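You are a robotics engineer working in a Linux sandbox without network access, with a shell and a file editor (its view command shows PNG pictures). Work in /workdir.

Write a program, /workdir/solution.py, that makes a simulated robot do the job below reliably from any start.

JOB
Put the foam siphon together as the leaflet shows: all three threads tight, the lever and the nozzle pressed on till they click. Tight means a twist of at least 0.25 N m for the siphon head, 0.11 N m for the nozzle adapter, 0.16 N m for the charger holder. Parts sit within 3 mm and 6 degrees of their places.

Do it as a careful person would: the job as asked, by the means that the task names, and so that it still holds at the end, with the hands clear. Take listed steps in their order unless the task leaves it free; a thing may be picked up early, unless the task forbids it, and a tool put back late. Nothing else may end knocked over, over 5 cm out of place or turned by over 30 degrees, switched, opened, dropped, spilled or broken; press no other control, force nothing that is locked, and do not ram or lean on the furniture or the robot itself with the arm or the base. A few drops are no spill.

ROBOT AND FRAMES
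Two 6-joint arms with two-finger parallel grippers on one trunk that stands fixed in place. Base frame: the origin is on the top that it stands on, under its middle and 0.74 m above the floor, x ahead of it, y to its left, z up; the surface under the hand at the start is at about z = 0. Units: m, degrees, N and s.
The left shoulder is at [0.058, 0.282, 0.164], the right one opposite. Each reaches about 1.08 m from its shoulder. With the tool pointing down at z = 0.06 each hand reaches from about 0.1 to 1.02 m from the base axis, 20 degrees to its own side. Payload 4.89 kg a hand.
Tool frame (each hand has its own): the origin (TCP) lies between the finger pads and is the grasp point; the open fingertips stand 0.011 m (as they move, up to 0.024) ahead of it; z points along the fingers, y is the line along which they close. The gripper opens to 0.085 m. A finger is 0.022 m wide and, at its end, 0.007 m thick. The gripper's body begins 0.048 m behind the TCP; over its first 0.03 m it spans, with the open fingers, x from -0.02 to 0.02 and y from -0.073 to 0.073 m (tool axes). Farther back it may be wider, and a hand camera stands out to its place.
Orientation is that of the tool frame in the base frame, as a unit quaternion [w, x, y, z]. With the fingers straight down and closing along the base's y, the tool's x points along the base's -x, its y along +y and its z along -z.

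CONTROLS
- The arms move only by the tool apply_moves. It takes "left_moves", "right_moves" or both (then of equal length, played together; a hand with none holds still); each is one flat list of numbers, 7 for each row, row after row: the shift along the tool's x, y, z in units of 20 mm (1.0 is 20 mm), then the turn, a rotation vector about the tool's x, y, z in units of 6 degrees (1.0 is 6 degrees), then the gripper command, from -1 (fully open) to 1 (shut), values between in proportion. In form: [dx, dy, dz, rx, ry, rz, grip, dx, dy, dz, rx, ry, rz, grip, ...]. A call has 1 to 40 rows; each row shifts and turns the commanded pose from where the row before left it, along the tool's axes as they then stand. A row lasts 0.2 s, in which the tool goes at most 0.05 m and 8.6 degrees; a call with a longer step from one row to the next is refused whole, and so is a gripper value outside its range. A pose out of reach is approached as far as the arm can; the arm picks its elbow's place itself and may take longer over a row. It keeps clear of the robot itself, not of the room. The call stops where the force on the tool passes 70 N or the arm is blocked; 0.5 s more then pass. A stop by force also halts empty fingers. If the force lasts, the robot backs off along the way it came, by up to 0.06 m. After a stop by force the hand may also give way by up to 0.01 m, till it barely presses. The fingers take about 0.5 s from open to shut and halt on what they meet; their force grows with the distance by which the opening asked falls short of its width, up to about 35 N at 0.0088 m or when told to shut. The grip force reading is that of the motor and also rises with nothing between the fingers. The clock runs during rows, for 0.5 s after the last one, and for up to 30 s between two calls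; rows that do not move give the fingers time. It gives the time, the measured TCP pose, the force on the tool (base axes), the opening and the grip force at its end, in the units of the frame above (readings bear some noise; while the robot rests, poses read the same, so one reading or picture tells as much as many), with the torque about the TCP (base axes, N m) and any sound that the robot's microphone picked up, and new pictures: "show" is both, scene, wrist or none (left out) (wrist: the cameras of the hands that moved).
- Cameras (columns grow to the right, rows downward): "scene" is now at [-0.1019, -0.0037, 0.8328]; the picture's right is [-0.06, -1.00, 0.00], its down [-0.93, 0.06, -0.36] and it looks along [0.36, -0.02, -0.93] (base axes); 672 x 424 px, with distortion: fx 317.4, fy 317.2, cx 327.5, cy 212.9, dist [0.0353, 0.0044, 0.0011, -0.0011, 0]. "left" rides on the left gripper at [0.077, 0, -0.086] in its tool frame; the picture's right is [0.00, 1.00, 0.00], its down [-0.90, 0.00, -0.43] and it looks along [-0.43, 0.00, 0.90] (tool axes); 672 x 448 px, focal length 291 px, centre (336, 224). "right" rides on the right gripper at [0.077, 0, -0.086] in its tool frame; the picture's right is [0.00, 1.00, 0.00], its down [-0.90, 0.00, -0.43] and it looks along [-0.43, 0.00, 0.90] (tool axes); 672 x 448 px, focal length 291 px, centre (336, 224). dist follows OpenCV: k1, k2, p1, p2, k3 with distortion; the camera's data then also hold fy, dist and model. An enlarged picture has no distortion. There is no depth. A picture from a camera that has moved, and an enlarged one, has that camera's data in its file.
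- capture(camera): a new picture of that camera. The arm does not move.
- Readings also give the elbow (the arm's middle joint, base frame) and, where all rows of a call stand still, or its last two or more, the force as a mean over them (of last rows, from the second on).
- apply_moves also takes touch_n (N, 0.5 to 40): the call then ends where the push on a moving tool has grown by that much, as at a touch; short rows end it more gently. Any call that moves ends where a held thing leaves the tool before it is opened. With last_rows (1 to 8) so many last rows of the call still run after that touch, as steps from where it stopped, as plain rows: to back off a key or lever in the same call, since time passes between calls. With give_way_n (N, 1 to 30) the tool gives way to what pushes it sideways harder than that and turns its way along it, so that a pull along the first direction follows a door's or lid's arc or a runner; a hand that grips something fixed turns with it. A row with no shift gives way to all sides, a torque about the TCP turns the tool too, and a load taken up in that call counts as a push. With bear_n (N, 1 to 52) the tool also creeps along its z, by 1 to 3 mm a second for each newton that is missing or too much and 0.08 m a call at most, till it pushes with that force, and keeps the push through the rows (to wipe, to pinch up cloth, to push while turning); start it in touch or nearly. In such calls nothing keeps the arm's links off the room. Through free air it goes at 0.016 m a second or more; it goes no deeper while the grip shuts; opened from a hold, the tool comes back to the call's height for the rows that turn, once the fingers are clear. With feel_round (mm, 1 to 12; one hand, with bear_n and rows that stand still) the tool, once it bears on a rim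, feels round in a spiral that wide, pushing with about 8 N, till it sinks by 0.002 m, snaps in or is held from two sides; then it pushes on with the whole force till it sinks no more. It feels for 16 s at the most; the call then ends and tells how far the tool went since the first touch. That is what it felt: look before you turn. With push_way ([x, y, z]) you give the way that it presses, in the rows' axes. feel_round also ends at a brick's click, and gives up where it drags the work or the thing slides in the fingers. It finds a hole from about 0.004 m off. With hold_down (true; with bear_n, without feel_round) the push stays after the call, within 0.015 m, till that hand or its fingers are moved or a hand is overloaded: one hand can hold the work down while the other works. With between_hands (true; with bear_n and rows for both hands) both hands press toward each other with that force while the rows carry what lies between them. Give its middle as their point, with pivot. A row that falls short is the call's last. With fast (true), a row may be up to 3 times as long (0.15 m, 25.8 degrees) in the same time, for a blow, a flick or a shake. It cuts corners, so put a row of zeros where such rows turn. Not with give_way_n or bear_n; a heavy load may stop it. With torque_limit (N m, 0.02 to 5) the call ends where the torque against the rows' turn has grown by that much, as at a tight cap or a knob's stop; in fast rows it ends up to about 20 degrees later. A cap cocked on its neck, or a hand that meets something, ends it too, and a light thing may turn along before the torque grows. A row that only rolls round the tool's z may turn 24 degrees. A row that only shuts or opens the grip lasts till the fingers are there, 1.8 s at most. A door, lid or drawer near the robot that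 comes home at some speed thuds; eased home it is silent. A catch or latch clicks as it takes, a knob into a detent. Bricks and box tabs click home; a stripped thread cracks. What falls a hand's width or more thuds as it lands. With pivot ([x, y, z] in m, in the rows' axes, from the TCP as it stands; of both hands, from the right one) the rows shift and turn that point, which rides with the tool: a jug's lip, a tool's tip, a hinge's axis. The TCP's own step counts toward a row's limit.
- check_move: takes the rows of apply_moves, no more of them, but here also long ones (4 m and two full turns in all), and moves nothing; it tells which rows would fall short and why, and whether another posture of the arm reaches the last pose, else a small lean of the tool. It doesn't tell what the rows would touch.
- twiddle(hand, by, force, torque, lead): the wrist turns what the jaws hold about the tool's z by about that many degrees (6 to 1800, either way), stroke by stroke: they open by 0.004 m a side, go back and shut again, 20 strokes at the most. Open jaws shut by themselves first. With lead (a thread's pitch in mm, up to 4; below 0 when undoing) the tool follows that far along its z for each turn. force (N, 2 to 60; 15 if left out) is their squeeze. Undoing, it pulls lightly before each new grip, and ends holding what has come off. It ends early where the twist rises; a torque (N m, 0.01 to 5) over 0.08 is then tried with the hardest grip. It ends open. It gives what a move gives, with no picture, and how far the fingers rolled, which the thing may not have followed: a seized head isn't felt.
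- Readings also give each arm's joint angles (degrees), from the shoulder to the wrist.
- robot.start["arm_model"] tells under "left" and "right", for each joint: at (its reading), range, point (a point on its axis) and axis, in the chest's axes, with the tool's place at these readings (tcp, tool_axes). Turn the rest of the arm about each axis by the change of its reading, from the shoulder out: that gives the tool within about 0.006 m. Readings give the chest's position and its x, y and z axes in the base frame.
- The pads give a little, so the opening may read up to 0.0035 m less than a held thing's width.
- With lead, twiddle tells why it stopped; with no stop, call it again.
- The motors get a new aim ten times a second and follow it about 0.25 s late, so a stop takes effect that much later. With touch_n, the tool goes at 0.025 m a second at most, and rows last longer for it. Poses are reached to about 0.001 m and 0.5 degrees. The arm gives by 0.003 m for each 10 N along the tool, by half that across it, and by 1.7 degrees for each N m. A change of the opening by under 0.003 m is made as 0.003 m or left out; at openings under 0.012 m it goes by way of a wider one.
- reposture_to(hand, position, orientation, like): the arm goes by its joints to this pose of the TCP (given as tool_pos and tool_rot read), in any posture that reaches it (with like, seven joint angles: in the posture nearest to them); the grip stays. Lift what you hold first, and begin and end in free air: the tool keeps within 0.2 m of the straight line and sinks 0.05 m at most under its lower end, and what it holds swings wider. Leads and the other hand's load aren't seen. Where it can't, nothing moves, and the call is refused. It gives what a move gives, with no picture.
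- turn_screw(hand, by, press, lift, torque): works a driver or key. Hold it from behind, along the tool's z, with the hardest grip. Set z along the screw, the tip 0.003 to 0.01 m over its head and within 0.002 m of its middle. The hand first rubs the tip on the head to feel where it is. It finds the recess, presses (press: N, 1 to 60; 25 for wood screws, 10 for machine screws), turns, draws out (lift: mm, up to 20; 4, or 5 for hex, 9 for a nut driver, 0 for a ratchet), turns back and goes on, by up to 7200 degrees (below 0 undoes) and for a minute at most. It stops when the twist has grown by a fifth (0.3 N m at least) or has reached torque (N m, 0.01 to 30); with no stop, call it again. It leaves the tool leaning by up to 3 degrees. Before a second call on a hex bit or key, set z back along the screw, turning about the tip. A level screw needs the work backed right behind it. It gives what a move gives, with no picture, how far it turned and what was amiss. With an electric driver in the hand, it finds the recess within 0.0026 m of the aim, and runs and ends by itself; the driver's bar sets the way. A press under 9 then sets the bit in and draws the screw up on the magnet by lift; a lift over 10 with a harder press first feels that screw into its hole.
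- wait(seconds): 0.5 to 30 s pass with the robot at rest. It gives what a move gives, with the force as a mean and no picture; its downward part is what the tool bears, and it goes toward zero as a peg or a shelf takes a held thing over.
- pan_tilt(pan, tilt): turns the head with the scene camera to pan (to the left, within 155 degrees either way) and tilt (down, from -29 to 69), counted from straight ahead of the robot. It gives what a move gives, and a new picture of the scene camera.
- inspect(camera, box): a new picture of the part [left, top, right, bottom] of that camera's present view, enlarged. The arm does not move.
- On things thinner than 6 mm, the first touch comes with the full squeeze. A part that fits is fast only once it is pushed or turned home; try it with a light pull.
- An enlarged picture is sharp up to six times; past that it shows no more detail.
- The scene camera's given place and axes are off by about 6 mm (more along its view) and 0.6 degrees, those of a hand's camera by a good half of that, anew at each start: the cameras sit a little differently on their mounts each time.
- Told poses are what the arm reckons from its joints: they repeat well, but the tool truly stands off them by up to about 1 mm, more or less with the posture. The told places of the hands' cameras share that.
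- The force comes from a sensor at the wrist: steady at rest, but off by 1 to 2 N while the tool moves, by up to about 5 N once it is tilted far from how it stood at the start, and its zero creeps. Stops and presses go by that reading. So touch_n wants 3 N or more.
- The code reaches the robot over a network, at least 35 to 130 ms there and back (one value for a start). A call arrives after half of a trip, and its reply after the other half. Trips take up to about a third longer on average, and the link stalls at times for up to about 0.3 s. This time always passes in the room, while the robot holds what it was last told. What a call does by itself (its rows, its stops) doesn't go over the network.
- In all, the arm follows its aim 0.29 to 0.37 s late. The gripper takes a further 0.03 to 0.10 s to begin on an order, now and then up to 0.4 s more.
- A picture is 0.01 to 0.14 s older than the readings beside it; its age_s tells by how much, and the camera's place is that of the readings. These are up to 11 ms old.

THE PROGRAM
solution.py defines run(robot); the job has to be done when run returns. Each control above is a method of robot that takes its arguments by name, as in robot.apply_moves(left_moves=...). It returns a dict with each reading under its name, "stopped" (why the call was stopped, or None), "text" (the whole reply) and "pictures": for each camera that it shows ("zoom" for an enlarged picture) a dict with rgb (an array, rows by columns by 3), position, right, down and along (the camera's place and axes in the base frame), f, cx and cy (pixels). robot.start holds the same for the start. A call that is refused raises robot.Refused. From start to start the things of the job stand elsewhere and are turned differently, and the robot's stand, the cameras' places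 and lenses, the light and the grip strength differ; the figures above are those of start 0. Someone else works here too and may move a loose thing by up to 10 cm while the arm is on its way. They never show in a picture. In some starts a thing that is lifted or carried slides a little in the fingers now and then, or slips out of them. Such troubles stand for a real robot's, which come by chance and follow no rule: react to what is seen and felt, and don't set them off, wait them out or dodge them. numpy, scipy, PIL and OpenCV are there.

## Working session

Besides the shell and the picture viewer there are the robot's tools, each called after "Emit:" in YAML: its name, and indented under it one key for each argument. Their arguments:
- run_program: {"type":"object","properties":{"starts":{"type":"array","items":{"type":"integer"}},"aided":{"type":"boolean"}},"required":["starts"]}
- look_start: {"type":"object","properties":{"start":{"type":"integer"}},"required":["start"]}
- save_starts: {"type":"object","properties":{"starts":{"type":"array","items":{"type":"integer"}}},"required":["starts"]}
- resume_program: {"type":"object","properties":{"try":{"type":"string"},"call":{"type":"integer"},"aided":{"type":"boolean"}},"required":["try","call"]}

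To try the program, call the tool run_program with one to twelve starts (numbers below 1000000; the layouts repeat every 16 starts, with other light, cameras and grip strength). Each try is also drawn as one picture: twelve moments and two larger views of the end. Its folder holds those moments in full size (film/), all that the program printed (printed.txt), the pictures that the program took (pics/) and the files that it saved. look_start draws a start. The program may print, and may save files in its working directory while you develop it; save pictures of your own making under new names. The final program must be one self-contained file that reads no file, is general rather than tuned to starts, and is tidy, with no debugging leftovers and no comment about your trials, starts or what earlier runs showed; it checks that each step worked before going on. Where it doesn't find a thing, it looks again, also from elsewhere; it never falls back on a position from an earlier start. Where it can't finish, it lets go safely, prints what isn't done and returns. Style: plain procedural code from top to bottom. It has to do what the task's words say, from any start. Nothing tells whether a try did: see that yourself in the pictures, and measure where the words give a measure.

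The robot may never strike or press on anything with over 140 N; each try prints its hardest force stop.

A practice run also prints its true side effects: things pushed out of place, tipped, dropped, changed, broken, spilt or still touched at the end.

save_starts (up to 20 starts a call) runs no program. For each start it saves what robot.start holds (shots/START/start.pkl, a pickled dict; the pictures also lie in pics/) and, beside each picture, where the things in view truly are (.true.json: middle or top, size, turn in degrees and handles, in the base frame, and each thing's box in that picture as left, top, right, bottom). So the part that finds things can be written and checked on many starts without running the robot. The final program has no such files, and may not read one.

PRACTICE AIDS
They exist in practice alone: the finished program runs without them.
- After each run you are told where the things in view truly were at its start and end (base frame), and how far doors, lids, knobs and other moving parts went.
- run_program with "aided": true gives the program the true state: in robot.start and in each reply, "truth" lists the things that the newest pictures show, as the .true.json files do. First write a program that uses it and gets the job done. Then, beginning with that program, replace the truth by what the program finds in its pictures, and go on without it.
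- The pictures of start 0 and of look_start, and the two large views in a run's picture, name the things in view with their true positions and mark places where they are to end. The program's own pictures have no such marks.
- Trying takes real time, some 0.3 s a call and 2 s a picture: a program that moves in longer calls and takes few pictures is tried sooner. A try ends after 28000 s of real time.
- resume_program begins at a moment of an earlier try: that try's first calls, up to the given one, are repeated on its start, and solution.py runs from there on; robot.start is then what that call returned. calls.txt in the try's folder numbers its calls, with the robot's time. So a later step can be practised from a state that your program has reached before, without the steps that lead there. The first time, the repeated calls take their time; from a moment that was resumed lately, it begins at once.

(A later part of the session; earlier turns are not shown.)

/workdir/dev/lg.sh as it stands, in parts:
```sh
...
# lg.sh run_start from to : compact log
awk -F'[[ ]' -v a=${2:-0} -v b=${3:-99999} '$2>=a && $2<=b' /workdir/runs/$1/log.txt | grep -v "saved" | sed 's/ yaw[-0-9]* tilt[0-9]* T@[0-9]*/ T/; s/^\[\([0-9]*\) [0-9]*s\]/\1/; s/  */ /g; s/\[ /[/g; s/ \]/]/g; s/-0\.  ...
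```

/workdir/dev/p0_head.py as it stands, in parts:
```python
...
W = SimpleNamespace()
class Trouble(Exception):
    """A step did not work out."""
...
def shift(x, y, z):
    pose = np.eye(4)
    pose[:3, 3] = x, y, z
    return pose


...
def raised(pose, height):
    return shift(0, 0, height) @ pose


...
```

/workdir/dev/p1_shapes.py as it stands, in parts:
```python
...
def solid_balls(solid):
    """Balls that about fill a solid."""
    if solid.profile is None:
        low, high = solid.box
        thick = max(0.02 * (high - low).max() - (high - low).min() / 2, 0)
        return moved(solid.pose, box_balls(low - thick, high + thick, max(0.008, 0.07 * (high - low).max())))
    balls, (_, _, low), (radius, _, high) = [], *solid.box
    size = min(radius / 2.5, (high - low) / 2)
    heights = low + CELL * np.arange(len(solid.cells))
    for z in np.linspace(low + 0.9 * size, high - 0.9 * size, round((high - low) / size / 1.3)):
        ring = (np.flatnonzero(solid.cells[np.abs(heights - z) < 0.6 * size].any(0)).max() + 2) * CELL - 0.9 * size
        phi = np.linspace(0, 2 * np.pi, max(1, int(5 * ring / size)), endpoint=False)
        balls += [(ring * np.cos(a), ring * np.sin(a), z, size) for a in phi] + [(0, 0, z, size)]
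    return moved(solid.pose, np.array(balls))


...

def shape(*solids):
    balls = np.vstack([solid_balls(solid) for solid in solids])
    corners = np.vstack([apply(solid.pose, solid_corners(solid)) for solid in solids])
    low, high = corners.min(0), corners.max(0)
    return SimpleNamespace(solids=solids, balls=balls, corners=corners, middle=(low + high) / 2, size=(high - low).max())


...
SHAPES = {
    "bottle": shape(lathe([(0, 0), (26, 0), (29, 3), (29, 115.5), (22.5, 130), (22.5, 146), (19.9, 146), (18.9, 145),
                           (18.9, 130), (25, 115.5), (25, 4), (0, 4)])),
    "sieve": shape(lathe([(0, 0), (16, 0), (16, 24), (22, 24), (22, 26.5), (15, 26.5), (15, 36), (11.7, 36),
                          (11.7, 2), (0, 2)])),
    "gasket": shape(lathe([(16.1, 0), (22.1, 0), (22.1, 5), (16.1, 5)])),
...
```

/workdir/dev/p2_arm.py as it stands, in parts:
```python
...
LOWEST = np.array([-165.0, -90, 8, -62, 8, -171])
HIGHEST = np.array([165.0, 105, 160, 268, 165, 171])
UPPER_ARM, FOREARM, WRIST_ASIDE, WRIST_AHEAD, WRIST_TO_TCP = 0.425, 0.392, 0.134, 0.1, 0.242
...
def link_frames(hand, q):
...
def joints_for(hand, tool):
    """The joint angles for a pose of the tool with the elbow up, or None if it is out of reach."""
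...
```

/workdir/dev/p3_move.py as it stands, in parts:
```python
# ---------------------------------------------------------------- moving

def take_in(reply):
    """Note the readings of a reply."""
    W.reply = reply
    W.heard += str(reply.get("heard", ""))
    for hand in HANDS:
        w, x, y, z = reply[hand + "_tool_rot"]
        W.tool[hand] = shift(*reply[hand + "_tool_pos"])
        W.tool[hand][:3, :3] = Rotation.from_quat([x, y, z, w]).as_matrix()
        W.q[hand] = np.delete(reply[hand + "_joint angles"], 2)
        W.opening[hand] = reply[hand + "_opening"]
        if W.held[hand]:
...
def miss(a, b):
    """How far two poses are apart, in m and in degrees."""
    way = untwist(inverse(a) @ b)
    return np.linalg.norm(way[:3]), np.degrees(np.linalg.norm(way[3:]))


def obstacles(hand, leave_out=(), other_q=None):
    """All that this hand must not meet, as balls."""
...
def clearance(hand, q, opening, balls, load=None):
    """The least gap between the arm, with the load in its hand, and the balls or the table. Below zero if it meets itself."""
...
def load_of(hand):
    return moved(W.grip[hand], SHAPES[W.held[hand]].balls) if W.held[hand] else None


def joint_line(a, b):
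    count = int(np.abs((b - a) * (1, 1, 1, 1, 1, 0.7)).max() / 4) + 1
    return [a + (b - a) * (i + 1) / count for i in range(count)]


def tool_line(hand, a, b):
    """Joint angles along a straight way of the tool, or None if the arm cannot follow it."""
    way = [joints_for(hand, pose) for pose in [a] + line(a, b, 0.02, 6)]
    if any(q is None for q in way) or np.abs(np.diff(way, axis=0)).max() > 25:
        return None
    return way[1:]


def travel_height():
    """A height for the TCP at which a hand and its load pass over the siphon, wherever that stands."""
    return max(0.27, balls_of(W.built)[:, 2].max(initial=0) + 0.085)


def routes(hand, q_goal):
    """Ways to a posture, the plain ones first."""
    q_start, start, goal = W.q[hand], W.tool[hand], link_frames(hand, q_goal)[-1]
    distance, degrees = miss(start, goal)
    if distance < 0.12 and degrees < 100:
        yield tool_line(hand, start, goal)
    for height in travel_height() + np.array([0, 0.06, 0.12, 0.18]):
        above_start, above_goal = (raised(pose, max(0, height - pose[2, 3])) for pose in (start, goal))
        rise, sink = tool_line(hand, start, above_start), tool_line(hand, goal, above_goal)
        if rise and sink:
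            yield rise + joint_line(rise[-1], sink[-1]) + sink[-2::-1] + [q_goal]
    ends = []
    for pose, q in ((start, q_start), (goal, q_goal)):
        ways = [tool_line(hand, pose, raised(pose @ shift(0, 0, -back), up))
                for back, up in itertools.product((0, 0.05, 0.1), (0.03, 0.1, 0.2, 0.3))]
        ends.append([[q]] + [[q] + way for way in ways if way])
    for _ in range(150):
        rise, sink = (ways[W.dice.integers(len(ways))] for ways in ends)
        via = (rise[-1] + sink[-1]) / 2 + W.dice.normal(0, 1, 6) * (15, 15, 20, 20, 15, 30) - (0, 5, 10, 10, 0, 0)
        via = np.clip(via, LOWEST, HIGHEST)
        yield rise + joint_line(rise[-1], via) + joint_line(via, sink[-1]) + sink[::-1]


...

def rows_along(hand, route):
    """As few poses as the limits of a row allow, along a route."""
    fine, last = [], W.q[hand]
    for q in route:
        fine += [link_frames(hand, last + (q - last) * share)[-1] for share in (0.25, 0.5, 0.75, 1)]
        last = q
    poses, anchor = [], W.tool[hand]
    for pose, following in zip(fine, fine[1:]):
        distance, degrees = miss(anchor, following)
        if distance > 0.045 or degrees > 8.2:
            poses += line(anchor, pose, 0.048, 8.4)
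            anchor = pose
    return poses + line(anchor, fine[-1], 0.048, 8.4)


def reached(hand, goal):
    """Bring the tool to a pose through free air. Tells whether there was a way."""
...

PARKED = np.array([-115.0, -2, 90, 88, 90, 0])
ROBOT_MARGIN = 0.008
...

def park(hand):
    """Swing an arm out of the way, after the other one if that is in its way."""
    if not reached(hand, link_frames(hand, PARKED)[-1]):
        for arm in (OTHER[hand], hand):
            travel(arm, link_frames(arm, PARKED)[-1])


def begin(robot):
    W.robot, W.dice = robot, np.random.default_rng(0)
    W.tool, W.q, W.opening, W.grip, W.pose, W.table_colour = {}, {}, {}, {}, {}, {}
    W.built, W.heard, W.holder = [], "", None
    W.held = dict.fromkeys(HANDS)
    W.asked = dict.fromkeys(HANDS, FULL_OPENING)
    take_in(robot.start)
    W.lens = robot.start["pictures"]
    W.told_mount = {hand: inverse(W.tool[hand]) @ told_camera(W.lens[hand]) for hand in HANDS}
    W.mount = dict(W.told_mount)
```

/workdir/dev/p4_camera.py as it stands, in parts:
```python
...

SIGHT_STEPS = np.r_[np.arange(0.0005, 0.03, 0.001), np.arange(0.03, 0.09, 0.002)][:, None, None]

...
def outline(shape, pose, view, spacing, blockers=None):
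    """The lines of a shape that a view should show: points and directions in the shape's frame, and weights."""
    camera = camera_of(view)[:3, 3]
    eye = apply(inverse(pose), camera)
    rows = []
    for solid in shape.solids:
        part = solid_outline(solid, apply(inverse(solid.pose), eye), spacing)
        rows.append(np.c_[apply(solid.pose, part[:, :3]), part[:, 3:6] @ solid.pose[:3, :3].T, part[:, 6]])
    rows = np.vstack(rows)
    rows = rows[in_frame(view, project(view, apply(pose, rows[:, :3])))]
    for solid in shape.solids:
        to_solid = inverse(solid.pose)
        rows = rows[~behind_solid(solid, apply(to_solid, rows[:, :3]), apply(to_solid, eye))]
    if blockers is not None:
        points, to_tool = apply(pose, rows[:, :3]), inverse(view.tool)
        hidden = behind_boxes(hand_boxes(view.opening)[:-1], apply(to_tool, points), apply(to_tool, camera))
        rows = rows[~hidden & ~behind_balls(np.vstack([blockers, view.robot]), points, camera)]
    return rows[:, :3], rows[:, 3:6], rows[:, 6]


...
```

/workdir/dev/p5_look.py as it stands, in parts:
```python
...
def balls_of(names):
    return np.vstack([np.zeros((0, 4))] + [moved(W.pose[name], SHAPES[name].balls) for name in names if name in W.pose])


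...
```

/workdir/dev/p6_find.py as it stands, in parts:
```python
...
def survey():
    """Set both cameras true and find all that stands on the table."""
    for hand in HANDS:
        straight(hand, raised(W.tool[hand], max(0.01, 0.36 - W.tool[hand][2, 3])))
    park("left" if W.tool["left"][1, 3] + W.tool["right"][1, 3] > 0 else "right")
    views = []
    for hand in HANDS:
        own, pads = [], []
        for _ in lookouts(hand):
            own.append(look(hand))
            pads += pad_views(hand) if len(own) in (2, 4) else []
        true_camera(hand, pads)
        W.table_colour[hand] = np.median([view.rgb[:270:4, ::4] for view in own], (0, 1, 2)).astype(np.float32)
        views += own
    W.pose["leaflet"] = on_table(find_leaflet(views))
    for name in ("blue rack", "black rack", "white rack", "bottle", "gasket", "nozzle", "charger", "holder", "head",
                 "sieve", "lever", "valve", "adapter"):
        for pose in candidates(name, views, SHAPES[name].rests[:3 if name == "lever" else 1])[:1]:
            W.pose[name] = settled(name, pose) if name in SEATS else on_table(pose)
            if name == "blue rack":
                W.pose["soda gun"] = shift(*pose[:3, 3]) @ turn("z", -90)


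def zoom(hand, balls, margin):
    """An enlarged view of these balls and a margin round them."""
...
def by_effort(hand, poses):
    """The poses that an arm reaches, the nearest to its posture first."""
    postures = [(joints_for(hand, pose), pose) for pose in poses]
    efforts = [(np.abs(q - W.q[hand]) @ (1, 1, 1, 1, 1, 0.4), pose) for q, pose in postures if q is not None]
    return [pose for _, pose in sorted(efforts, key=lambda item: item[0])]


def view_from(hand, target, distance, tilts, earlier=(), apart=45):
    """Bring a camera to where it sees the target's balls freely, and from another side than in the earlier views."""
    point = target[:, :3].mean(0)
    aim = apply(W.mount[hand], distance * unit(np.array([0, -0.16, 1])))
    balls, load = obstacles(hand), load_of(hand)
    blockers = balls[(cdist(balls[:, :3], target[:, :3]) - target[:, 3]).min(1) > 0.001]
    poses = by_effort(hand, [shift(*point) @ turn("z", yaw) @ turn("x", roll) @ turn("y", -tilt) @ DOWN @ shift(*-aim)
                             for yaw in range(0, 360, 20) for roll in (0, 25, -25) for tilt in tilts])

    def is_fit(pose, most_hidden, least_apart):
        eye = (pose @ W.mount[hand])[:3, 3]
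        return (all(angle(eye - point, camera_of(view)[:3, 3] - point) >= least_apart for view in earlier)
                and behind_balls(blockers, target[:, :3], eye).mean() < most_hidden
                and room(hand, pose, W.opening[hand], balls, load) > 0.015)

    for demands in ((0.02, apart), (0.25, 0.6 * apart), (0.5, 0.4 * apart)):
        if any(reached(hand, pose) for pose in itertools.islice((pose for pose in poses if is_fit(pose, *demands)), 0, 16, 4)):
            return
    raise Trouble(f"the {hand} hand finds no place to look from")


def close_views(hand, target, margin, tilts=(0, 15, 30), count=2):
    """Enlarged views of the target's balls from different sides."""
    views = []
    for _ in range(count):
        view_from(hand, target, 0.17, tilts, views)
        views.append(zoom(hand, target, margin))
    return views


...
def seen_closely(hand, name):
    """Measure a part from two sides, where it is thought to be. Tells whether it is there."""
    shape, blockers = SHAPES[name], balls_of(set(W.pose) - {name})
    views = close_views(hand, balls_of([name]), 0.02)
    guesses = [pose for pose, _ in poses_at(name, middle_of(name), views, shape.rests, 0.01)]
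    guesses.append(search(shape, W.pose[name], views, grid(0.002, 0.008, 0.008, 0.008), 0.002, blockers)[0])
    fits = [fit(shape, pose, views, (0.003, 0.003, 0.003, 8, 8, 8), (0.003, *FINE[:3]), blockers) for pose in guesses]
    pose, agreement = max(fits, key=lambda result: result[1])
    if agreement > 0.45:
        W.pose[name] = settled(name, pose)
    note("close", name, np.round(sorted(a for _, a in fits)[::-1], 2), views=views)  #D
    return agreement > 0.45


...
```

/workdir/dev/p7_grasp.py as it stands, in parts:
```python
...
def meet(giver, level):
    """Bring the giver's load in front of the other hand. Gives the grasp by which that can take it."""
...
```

```bash
cd /workdir; for k in 0 1 2 3 4 5 6 7; do echo S$k; grep -E "light|load gasket|in gasket|seat gasket" runs/041_start$k/log.txt | sed 's/ yaw[-0-9]* tilt[0-9]* T@[0-9]*/ T/; s/  */ /g' | cut -c1-110 | head -9; done; cat dev/kin.py dev/kinall.sh
```

```text
S0
[74 169s] light 0.043100000000000006 1.8 0.0441
[76 171s] load gasket 0.24 0.45 [-0.1 0.2 5.4 1.5 0.3 0. ] [239.8 149.9 83.1] T[240 150 78] yaw90 tilt1
[79 174s] load gasket 0.4 0.66 [-0.5 0.1 2. 0.2 -1. 0.3] [324.9 68.2 210.7] T[324 68 209] yaw71 tilt1
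[83 181s] in gasket [-0.1 -0. 30.4 0.1 -0.3 0. ]
[86 184s] seat gasket 0.65 [-0.5 -1.3 26.4 0.5 -0.2 -0. ] [293.9 42.4 150.9] T[294 42 151] yaw71 tilt0
S1
[76 169s] light 0.043100000000000006 0.9 0.0437
[78 171s] load gasket 0.63 0.67 [-0.7 0.3 -0.5 1.5 -0. -0.1] [247.3 211.4 82.9] T[248 212 83] yaw100 tilt2
[81 174s] load gasket 0.6 0.61 [-0.2 0.2 0. 0.9 0.5 0.1] [354.4 132.6 210.4] T[354 132 210] yaw81 tilt1
[85 181s] in gasket [-0.2 0.6 38.5 -0.2 -0.2 -0.3]
[88 184s] seat gasket 0.56 [ 0.5 -0.3 26.3 0.4 0. -0. ] [324.4 106.6 150.8] T[324 107 151] yaw81 tilt0
S2
[77 171s] light 0.043100000000000006 2.1 0.044
[79 172s] load gasket 0.45 0.63 [ 0.1 -0.3 2.4 -1.3 -0.6 -0.3] [220.9 162.5 83.1] T[220 162 81] yaw95 tilt1
[82 175s] load gasket 0.48 0.66 [-0.3 0. 2.2 0.1 -0.1 0.1] [338.7 41.3 210.2] T[338 41 209] yaw75 tilt1
[86 182s] in gasket [-0.1 0.6 33.1 -0.1 -0. -0.2]
[89 186s] seat gasket 0.6 [-0.1 -0.2 26.2 0.3 -0. 0. ] [308.2 16.3 150.7] T[308 16 151] yaw76 tilt0
S3
[105 236s] light 0.043100000000000006 2.5 0.0441
[107 237s] load gasket 0.22 0.52 [-0.1 -0. 5.2 0.3 -0.4 -0. ] [248.9 277. 82.7] T[249 277 77] yaw96 tilt1
[108 237s] load gasket 0.42 0.58 [-0.2 -0.1 2.2 -0.3 -0.6 -0.3] [249.1 277.1 77.5] T[249 277 75] yaw96 tilt1
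[111 243s] load gasket 0.05 0.09 [-10.9 0.1 13.4 0.3 36.9 -0.1] [ 337.1 -185.9 210.7] T[243 276 21] yaw80 tilt
S4
[73 147s] light 0.043100000000000006 2.3 0.0442
[75 149s] load gasket 0.09 0.59 [-0.2 -0.4 8.2 -1.6 -0.2 -0. ] [230.7 143.6 82.5] T[230 144 75] yaw88 tilt2
[78 152s] load gasket 0.07 0.09 [-7.4 0. 12.2 -1.4 23.4 0.1] [329.4 75.2 210.6] T[328 94 9] yaw131 tilt16
S5
[75 152s] light 0.043100000000000006 0.2 0.0436
[77 154s] light 0.042800000000000005 0.3 0.0436
[79 157s] light 0.04252 2.9 0.0436
[81 159s] light 0.04276 1.6 0.0436
[83 161s] load gasket 0.24 0.69 [ 0.1 0.2 5.2 0.8 -0.3 0. ] [266.7 125.2 82. ] T[267 125 77] yaw74 tilt1
[86 164s] load gasket 0.59 0.68 [-0.3 -0.2 1.7 -0.8 0. 0.1] [419. -60.1 210.2] T[419 -60 209] yaw49 tilt1
[90 172s] in gasket [-0.5 -0.1 31.2 -0.1 -0.2 0.2]
[93 174s] seat gasket 0.54 [ 0.1 -0.4 27.2 -0.6 2.1 -0. ] [383.3 -80.3 151.7] T[384 -79 151] yaw48 tilt0
S6
[77 166s] light 0.043100000000000006 1.6 0.0441
[79 167s] load gasket 0.24 0.63 [-0.1 0. 3.2 0.2 -0.4 0. ] [240.1 150.8 82.9] T[240 150 80] yaw91 tilt0
[82 170s] load gasket 0.45 0.68 [-0.3 -0.3 2.9 -1.4 -0.4 -0.2] [249.6 66.4 211. ] T[250 66 209] yaw86 tilt2
[86 177s] in gasket [-0.4 -0.1 32.4 0.6 0.4 -0.1]
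[89 180s] seat gasket 0.59 [ 0.1 -0.1 26.7 0.2 0.3 0. ] [224.4 35.2 151.3] T[224 34 151] yaw87 tilt0
S7
[76 166s] light 0.043100000000000006 2.1 0.044
[78 168s] load gasket 0.19 0.52 [-0.2 -0.3 3.3 -1.1 -0. -0.1] [240.1 150.8 82.4] T[240 150 79] yaw91 tilt1
[81 170s] load gasket 0.24 0.56 [ 0. 0.2 4.3 0.8 -0.3 -0.3] [291.8 90.8 211.3] T[291 90 208] yaw88 tilt1
[85 178s] in gasket [ 0.2 -0.3 29.8 -0.1 -0.1 0. ]
[88 181s] seat gasket 0.66 [-0.5 -0.3 26.1 0.4 -0.4 -0. ] [271.5 56.4 150.6] T[272 55 151] yaw87 tilt0
# kinematic dry run of the planning logic on cached layouts (no pictures)
exec(open('/workdir/dev/off.py').read())
import traceback
D=SimpleNamespace(last=None); K=SimpleNamespace(width={h:0 for h in HANDS},clock=0,calls=0,out=[],twist=0)
def extra(): return ''
def note(*a,**k):
    if a[0] in('way','plan','laid'): K.out.append(' '.join(map(str,a[:1]+a[2:] if a[0]=='plan' else a)))
class Fake:
    def __init__(s): s.T=dict(W.tool); s.o=dict(W.opening); s.q=dict(W.q)
    def reply(s,stopped=None):
        r={'stopped':stopped,'heard':'snap'}
        for h in HANDS:
            x,y,z,w=Rotation.from_matrix(s.T[h][:3,:3]).as_quat()
            r.update({h+'_tool_rot':[w,x,y,z],h+'_tool_pos':s.T[h][:3,3],h+'_joint angles':np.insert(s.q[h],2,0),h+'_opening':s.o[h],h+'_gripper_force':1.7,h+'_moment':[0,0,K.twist],h+'_contact_force':[0,0,0]})
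        return r
    def apply_moves(s,**a):
        K.calls+=1
        for h in HANDS:
            if h+'_moves' in a:
                rows=np.reshape(a[h+'_moves'],(-1,7)); assert 0<len(rows)<=40,len(rows)
                for r in rows:
                    assert np.linalg.norm(r[:3])<=2.5 and (np.linalg.norm(r[3:6])<=8.6/6 or (abs(r[3:5]).max()<1e-6 and abs(r[5])<=4.0001)),r
                    s.T[h]=s.T[h]@twist(np.r_[r[:3]*.02,np.radians(r[3:6]*6)]); LOWEST[:]-=4; HIGHEST[:]+=4; q=joints_for(h,s.T[h]); LOWEST[:]+=4; HIGHEST[:]-=4
                    if q is None: K.out.append('!!UNREACH '+'<'.join(f.name for f in traceback.extract_stack()[-4:-8:-1])) if 'UNREACH' not in ''.join(K.out[-1:]) else 0
                    else: s.q[h]=q
                    asked=(1-r[6])/2*.085
                    if asked>K.width[h]+.002 and s.o[h]<=K.width[h]: K.width[h]=0
                    s.o[h]=max(asked,K.width[h])
                K.clock+=.2*len(rows)+.5
        return s.reply()
def zoom(hand,*a): return SimpleNamespace(tool=W.tool[hand].copy(),hand=hand)
def fit(shape,pose,*a,**k): return pose,.8
def search(shape,pose,*a,**k): return pose,.8
def poses_at(*a): return []
def check_load(hand): pass
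def siphon_seen(*a): return True
def check_seat(hand,name,highest): W.pose[name]=on_axis(name,highest,heading((inverse(on_axis(name,0))@W.pose[name])[:3,0])+(K.spin if name=='head' and highest==SEATS[name].home else 0))
_close_on,_hold_bottle,_screw,_put_in,_roll=close_on,hold_bottle,screw,put_in,roll
def close_on(hand,name,place): K.width[hand]=place.width; _close_on(hand,name,place)
def hold_bottle(hand,pose):
    reach_in(hand,pose,.05); K.width[hand]=.057; _hold_bottle(hand,pose)
def roll(hand,degrees,rate,drop=0,rest=0,**o):
    K.width[hand]=K.w; r=_roll(hand,degrees,rate,drop,rest,**o)
    if rate==8: W.reply['stopped']='torque'
    K.twist=1. if rate==4 else 0; W.reply[hand+'_moment'][2]=K.twist
    return r
def screw(name,plan): K.w=PINCHES[name][0].width; K.twist=0; _screw(name,plan)
def put_in(name,plan): _put_in(name,plan)
def attempt(step,*a):
    try: step(*a)
    except Trouble as e: K.out.append(f'!!{e}'); return False
    return True
def dry(k,seed=0,change=None):
    t=layout(k); W.dice=np.random.default_rng(seed); K.spin=W.dice.uniform(0,360)
    for n in list(W.pose): W.pose[n]=settled(n,W.pose[n]) if n in SEATS else on_table(W.pose[n]) if n!='soda gun' else W.pose[n]
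    if change: change()
    W.robot=Fake(); K.clock=K.calls=0; K.width={h:0 for h in HANDS}
    print('layout',k,W.pose['bottle'][:2,3])
    for name in PARTS:
        K.out=[]; t0=time.time(); c=K.clock
        for tries in range(2):
            if attempt(add_part,name,False): break
            clear_hands()
        else:
            W.held=dict.fromkeys(HANDS); W.asked=dict.fromkeys(HANDS,.085); K.width={h:0 for h in HANDS}
            if name not in W.built: W.built.append(name)
            W.pose[name]=on_axis(name,SEATS[name].home)
        if '!!' in ''.join(K.out) or 'V' in os.environ or ' -1 ' in ''.join(K.out) or time.time()-t0>20: print(f'  {name} {time.time()-t0:.0f}s sim{K.clock-c:.0f}:','; '.join(K.out),flush=True)
if __name__=='__main__':
    for k in sys.argv[1:]:
        try: dry(int(k))
        except Exception: traceback.print_exc()
#!/bin/bash
cd /workdir; export OMP_NUM_THREADS=1
echo ${@:-$(seq 0 15)} | tr ' ' '\n' | xargs -P2 -I{} sh -c 'timeout 200 python3 dev/kin.py {} > /tmp/kin{}.txt 2>&1 || echo TIMEOUT >> /tmp/kin{}.txt'
for k in ${@:-$(seq 0 15)}; do cut -c1-300 /tmp/kin$k.txt; done
```

```bash
cd /workdir; cp -r dev /tmp/dev_041; mkdir -p dev/old/v041; cp dev/p[0-9]*.py dev/old/v041/
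python3 - <<'EOF'
import re
def sub(path, old, new, count=1):
    s=open(path).read(); assert s.count(old)>=1,(path,old); open(path,'w').write(s.replace(old,new,count))
# shapes
sub('dev/p1_shapes.py','''        balls += [(ring * np.cos(a), ring * np.sin(a), z, size) for a in phi] + [(0, 0, z, size)]''',
'''        balls += [(ring * np.cos(a), ring * np.sin(a), z, size) for a in phi]
        balls += [(0, 0, z, size)] if ring < 3 * size else []''')
sub('dev/p1_shapes.py','''def shape(*solids):
    balls''','''def shape(*solids, covers=()):
    """A thing made of solids. Its covers are other solids, which only hide parts of it."""
    balls''')
sub('dev/p1_shapes.py','''    return SimpleNamespace(solids=solids, balls=balls, corners=corners, middle=(low + high) / 2, size=(high - low).max())''',
'''    return SimpleNamespace(solids=solids, covers=covers, balls=balls, corners=corners, middle=(low + high) / 2,
                           size=(high - low).max())''')
sub('dev/p2_arm.py','HIGHEST = np.array([165.0, 105, 160,','HIGHEST = np.array([165.0, 105, 151,')
sub('dev/p4_camera.py','np.arange(0.03, 0.09, 0.002)]','np.arange(0.03, 0.09, 0.002), np.arange(0.09, 0.17, 0.003)]')
sub('dev/p4_camera.py','''    for solid in shape.solids:
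        to_solid''','''    for solid in (*shape.solids, *shape.covers):
        to_solid''')
# routes
s=open('dev/p3_move.py').read()
a=s.index('def routes('); b=s.index('def rows_along(')
s=s[:a]+'''def plain_routes(hand, q_goal):
    """Ways to a posture: straight if it is near, else up, across and down."""
    start, goal = W.tool[hand], link_frames(hand, q_goal)[-1]
    distance, degrees = miss(start, goal)
    if distance < (0.22 if W.held[hand] else 0.12) and degrees < 100:
        yield tool_line(hand, start, goal)
    for height in travel_height() + np.array([0, 0.06, 0.12, 0.18]):
        above_start, above_goal = (raised(pose, max(0, height - pose[2, 3])) for pose in (start, goal))
        rise, sink = tool_line(hand, start, above_start), tool_line(hand, goal, above_goal)
        if rise and sink:
            yield rise + joint_line(rise[-1], sink[-1]) + sink[-2::-1] + [q_goal]


def winding_route(hand, q_goal, is_clear):
    """A way round all that is in between, found by growing a tree of clear ways from either end till they meet."""
    def branch(tree, way, postures):
        for q in itertools.takewhile(is_clear, postures):
            way = way + [q]
            tree.append(way)
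        return way

    def grow(tree, target, steps=None):
        way = tree[np.argmin(np.abs(np.array([way[-1] for way in tree]) - target) @ JOINT_WEIGHTS)]
        return branch(tree, way, joint_line(way[-1], target)[:steps])

    trees = [[[W.q[hand]]], [[q_goal]]]
    for tree, (back, up) in itertools.product(trees, ((0, 0.25), (0.1, 0.1), (0.1, 0))):
        pose = link_frames(hand, tree[0][0])[-1]
        branch(tree, tree[0], tool_line(hand, pose, raised(pose @ shift(0, 0, -back), up)) or [])
    for count in range(400):
        near, far = trees[count % 2], trees[1 - count % 2]
        target = near[W.dice.integers(len(near))][-1] + W.dice.normal(0, 25, 6) / JOINT_WEIGHTS
        out = grow(near, np.clip(target, LOWEST, HIGHEST), 8)
        back = grow(far, out[-1])
        if np.allclose(out[-1], back[-1]):
            route = back + out[::-1] if count % 2 else out + back[::-1]
            for _ in range(30):
                i, j = sorted(W.dice.choice(len(route), 2, replace=False))
                cut = joint_line(route[i], route[j])
                if len(cut) < j - i and all(map(is_clear, cut)):
                    route = route[:i + 1] + cut + route[j + 1:]
            return route
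    return None


def plan_route(hand, q_goal):
    """A route that keeps well clear of everything; near its ends it may be as close as they are."""
    balls, load = obstacles(hand), load_of(hand)
    ends = np.array([W.tool[hand][:3, 3], link_frames(hand, q_goal)[-1][:3, 3]])
    at_ends = np.array([clearance(hand, q, W.opening[hand], balls, load) for q in (W.q[hand], q_goal)])

    def is_clear(q):
        tool = link_frames(hand, q)[-1]
        away = np.linalg.norm(ends - tool[:3, 3], axis=1)
        needed = min(0.015, (np.minimum(at_ends, 0.006) - 0.002 + 0.05 * away).min())
        followed = joints_for(hand, tool)
        return (followed is not None and np.abs(followed - q).max() < 1
                and clearance(hand, q, W.opening[hand], balls, load) > needed)

    for route in plain_routes(hand, q_goal):
        if route and all(is_clear(route[i]) for i in W.dice.permutation(len(route))):
            return route
    return winding_route(hand, q_goal, is_clear)


'''+s[b:]
old=s[s.index('PARKED = np.array'):s.index('def park(')]
s=s.replace(old,'')
s=s.replace('''# ---------------------------------------------------------------- moving

''','''# ---------------------------------------------------------------- moving

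PARKED = np.array([-115.0, -2, 90, 88, 90, 0])
JOINT_WEIGHTS = np.array([1, 1, 1, 0.8, 0.8, 0.4])
ROBOT_MARGIN = 0.008
ARM_MARGIN = 0.024
LINK_MARGINS = np.array([0, 0, -0.004, 0.016, 0.02, 0.032, 0.024, 0.02, 0.006])
PLATE = 0.008  # the height of the racks' plates
FLOORS = np.array([-0.006, -0.006, PLATE, PLATE] * 2 + [PLATE] * 4)  # how low each of a hand's boxes may go


''')
s=s.replace('W.built, W.heard, W.holder = [], "", None','W.built, W.heard, W.holder, W.tries = [], "", None, 0')
open('dev/p3_move.py','w').write(s)
# finding
sub('dev/p6_find.py','@ (1, 1, 1, 1, 1, 0.4), pose)','@ JOINT_WEIGHTS, pose)')
sub('dev/p6_find.py','''    """Bring a camera to where it sees the target's balls freely, and from another side than in the earlier views."""''',
'''    """Bring a camera to where it sees the target's balls freely, and from another side than before. Tells whether it could."""''')
sub('dev/p6_find.py','''    for demands in ((0.02, apart), (0.25, 0.6 * apart), (0.5, 0.4 * apart)):
        if any(reached(hand, pose) for pose in itertools.islice((pose for pose in poses if is_fit(pose, *demands)), 0, 16, 4)):
            return
    raise Trouble(f"the {hand} hand finds no place to look from")
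''','''    for demands in ((0.02, apart), (0.25, 0.6 * apart), (0.5, 0.4 * apart), (1.1, 0.4 * apart)):
        fitting = (pose for pose in poses if is_fit(pose, *demands))
        if any(reached(hand, pose) for pose in itertools.islice(fitting, 0, 12, 4)):
            return True
    return False
''')
s=open('dev/p6_find.py').read()
a=s.index('def close_views('); b=s.index('FINE =')
s=s[:a]+s[b:]
s=s.replace('''    views = close_views(hand, balls_of([name]), 0.02)
''','''    views = []
    while len(views) < 2:
        if not view_from(hand, balls_of([name]), 0.17, (0, 15, 30), views):
            return False
        views.append(zoom(hand, balls_of([name]), 0.02))
''')
open('dev/p6_find.py','w').write(s)
EOF
python3 - <<'EOF'
exec(open('/workdir/dev/p0_head.py').read()+open('/workdir/dev/p1_shapes.py').read())
for n,s in SHAPES.items(): print(n,len(s.balls),end='; ')
EOF
cat dev/off.py | head -50; cat dev/show.py
```

```text
bottle 87; sieve 19; gasket 78; head 92; valve 52; adapter 54; lever 69; charger 114; holder 72; nozzle 87; black rack 738; white rack 712; blue rack 98; soda gun 531; leaflet 704; import pickle,sys,glob,time,os
os.chdir('/workdir'); sys.path.insert(0,'dev')
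from mont import mont
for f in sorted(glob.glob('dev/p[0-9]*.py')): exec(compile(open(f).read(),f,'exec'))
np.set_printoptions(precision=4,suppress=True,linewidth=160)
def fake(start=0):
    s=pickle.load(open(f'shots/{start}/start.pkl','rb')); begin(SimpleNamespace(start=s))
def mkview(h,T,p,opening=0.085):
    W.tool[h]=T; W.opening[h]=opening; return make_view(h,p)
def load_survey(d):
    o,t=pickle.load(open(d+'/out.pkl','rb')); fake()
    return [mkview(h,T,p) for h,T,p in o if h in HANDS],[mkview(h[:-1],T,p) for h,T,p in o if h not in HANDS],t
def draw(view,shape,pose,spacing=0.0007,blockers=None,gamma=0.8,im=None,up=1,col=None):
    if im is None:
        im=(255*(view.rgb[:,:,::-1]/255)**gamma).astype('uint8').copy()
        if up!=1: im=cv2.resize(im,None,fx=up,fy=up,interpolation=cv2.INTER_CUBIC)
    P,T,w=outline(shape,pose,view,spacing,blockers)
    for u,k in zip((project(view,apply(pose,P))+.5)*up-.5,w): cv2.circle(im,tuple((u*16).astype(int)),12,col or ((0,0,255) if k>.6 else (0,255,0)),-1,cv2.LINE_AA,4)
    return im
def mm(p): return (untwist(p)*[1e3,1e3,1e3,57.3,57.3,57.3]).round(2)
NAMES={'bottle':'siphon bottle','sieve':'infusion sieve','gasket':'head gasket','head':'siphon head','valve':'piston valve','adapter':'nozzle adapter','charger':'gas charger','holder':'charger holder','nozzle':'foam nozzle','lever':'siphon lever','black rack':'sieve rack','white rack':'charger rack','blue rack':'valve rack','leaflet':'siphon leaflet'}
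def survey_of(k):
    d=glob.glob(f'runs/00[89]_start{k}')[0]; V,pads,t=pickle.load(open(d+'/out.pkl','rb')); fake(k)
    for v in V:
        W.q=v.q; w=make_view(v.hand,dict(position=v.told[:3,3],right=v.told[:3,0],down=v.told[:3,1],along=v.told[:3,2],rgb=v.rgb,f=v.f,cx=v.middle[0]+.5,cy=v.middle[1]+.5))
        v.tool,v.robot=w.tool,w.robot
    c=f'/tmp/mountc{k}.pkl'
    if not os.path.exists(c):
        for h in HANDS:
            for v in pads[h]: v.tool=np.eye(4)
            print('cal',k,h,round(true_camera(h,pads[h]),2),mm(inverse(W.told_mount[h])@W.mount[h]))
        pickle.dump(W.mount,open(c,'wb'))
    W.mount=pickle.load(open(c,'rb')); W.q={h:PARKED for h in HANDS}; W.tool={h:link_frames(h,PARKED)[-1] for h in HANDS}
    return V,{n:t[v] for n,v in NAMES.items() if v in t}
def layout(k):
    fake(k); W.pose,W.mount,W.table_colour,t=pickle.load(open(f'dev/cache/layout{k}.pkl','rb'))
    W.q={h:PARKED.copy() for h in HANDS}; W.tool={h:link_frames(h,PARKED)[-1] for h in HANDS}
    return t
# show.py run call... : draws the noted views with the believed pose
exec(open('/workdir/dev/off.py').read())
def load_views(run):
    V=pickle.load(open(glob.glob(f'runs/{run}*')[0]+'/views.pkl','rb'))
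    for *_,vs in V:
        for v in vs: v.rgb=cv2.imdecode(v.rgb,1)
    return V
if __name__=='__main__':
    fake(0); files=[]
    for n,tag,pose,built,mount,vs in load_views(sys.argv[1]):
        if str(n) in sys.argv[2:] or str(tag[0]) in sys.argv[2:]:
            W.pose,W.mount=pose,mount
            for v in vs:
                im=None
                for name in ([tag[1]] if tag[1] in SHAPES else built): im=draw(v,SHAPES[name],pose[name],0.0012,NOTHING,im=im)
                f=f'/tmp/s/{n}_{tag[0]}_{len(files)}.png'; os.makedirs('/tmp/s',exist_ok=True); cv2.imwrite(f,im); files.append(f)
    os.system(f'python3 dev/mont.py {min(len(files),2 if len(files)<5 else 3)} {640 if len(files)<5 else 440} 1 '+' '.join(files))
```

```bash
cd /workdir; for f in dev/p[0-9]*.py; do echo $f $(diff $f dev/old/v041/$(basename $f) | grep -c '^[<>]'); done; grep -n "ring < 3\|covers" dev/p*.py | cut -c1-140; grep -n "close_views" dev/p*.py
```

```text
dev/p0_head.py 0
dev/p1_shapes.py 9
dev/p2_arm.py 2
dev/p3_move.py 78
dev/p4_camera.py 4
dev/p5_look.py 0
dev/p6_find.py 28
dev/p7_grasp.py 0
dev/p8_build.py 0
dev/p1_shapes.py:54:        balls += [(0, 0, z, size)] if ring < 3 * size else []
dev/p1_shapes.py:64:def shape(*solids, covers=()):
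dev/p1_shapes.py:65:    """A thing made of solids. Its covers are other solids, which only hide parts of it."""
dev/p1_shapes.py:69:    return SimpleNamespace(solids=solids, covers=covers, balls=balls, corners=corners, middle=(low + high) / 2,
dev/p4_camera.py:108:    for solid in (*shape.solids, *shape.covers):
```

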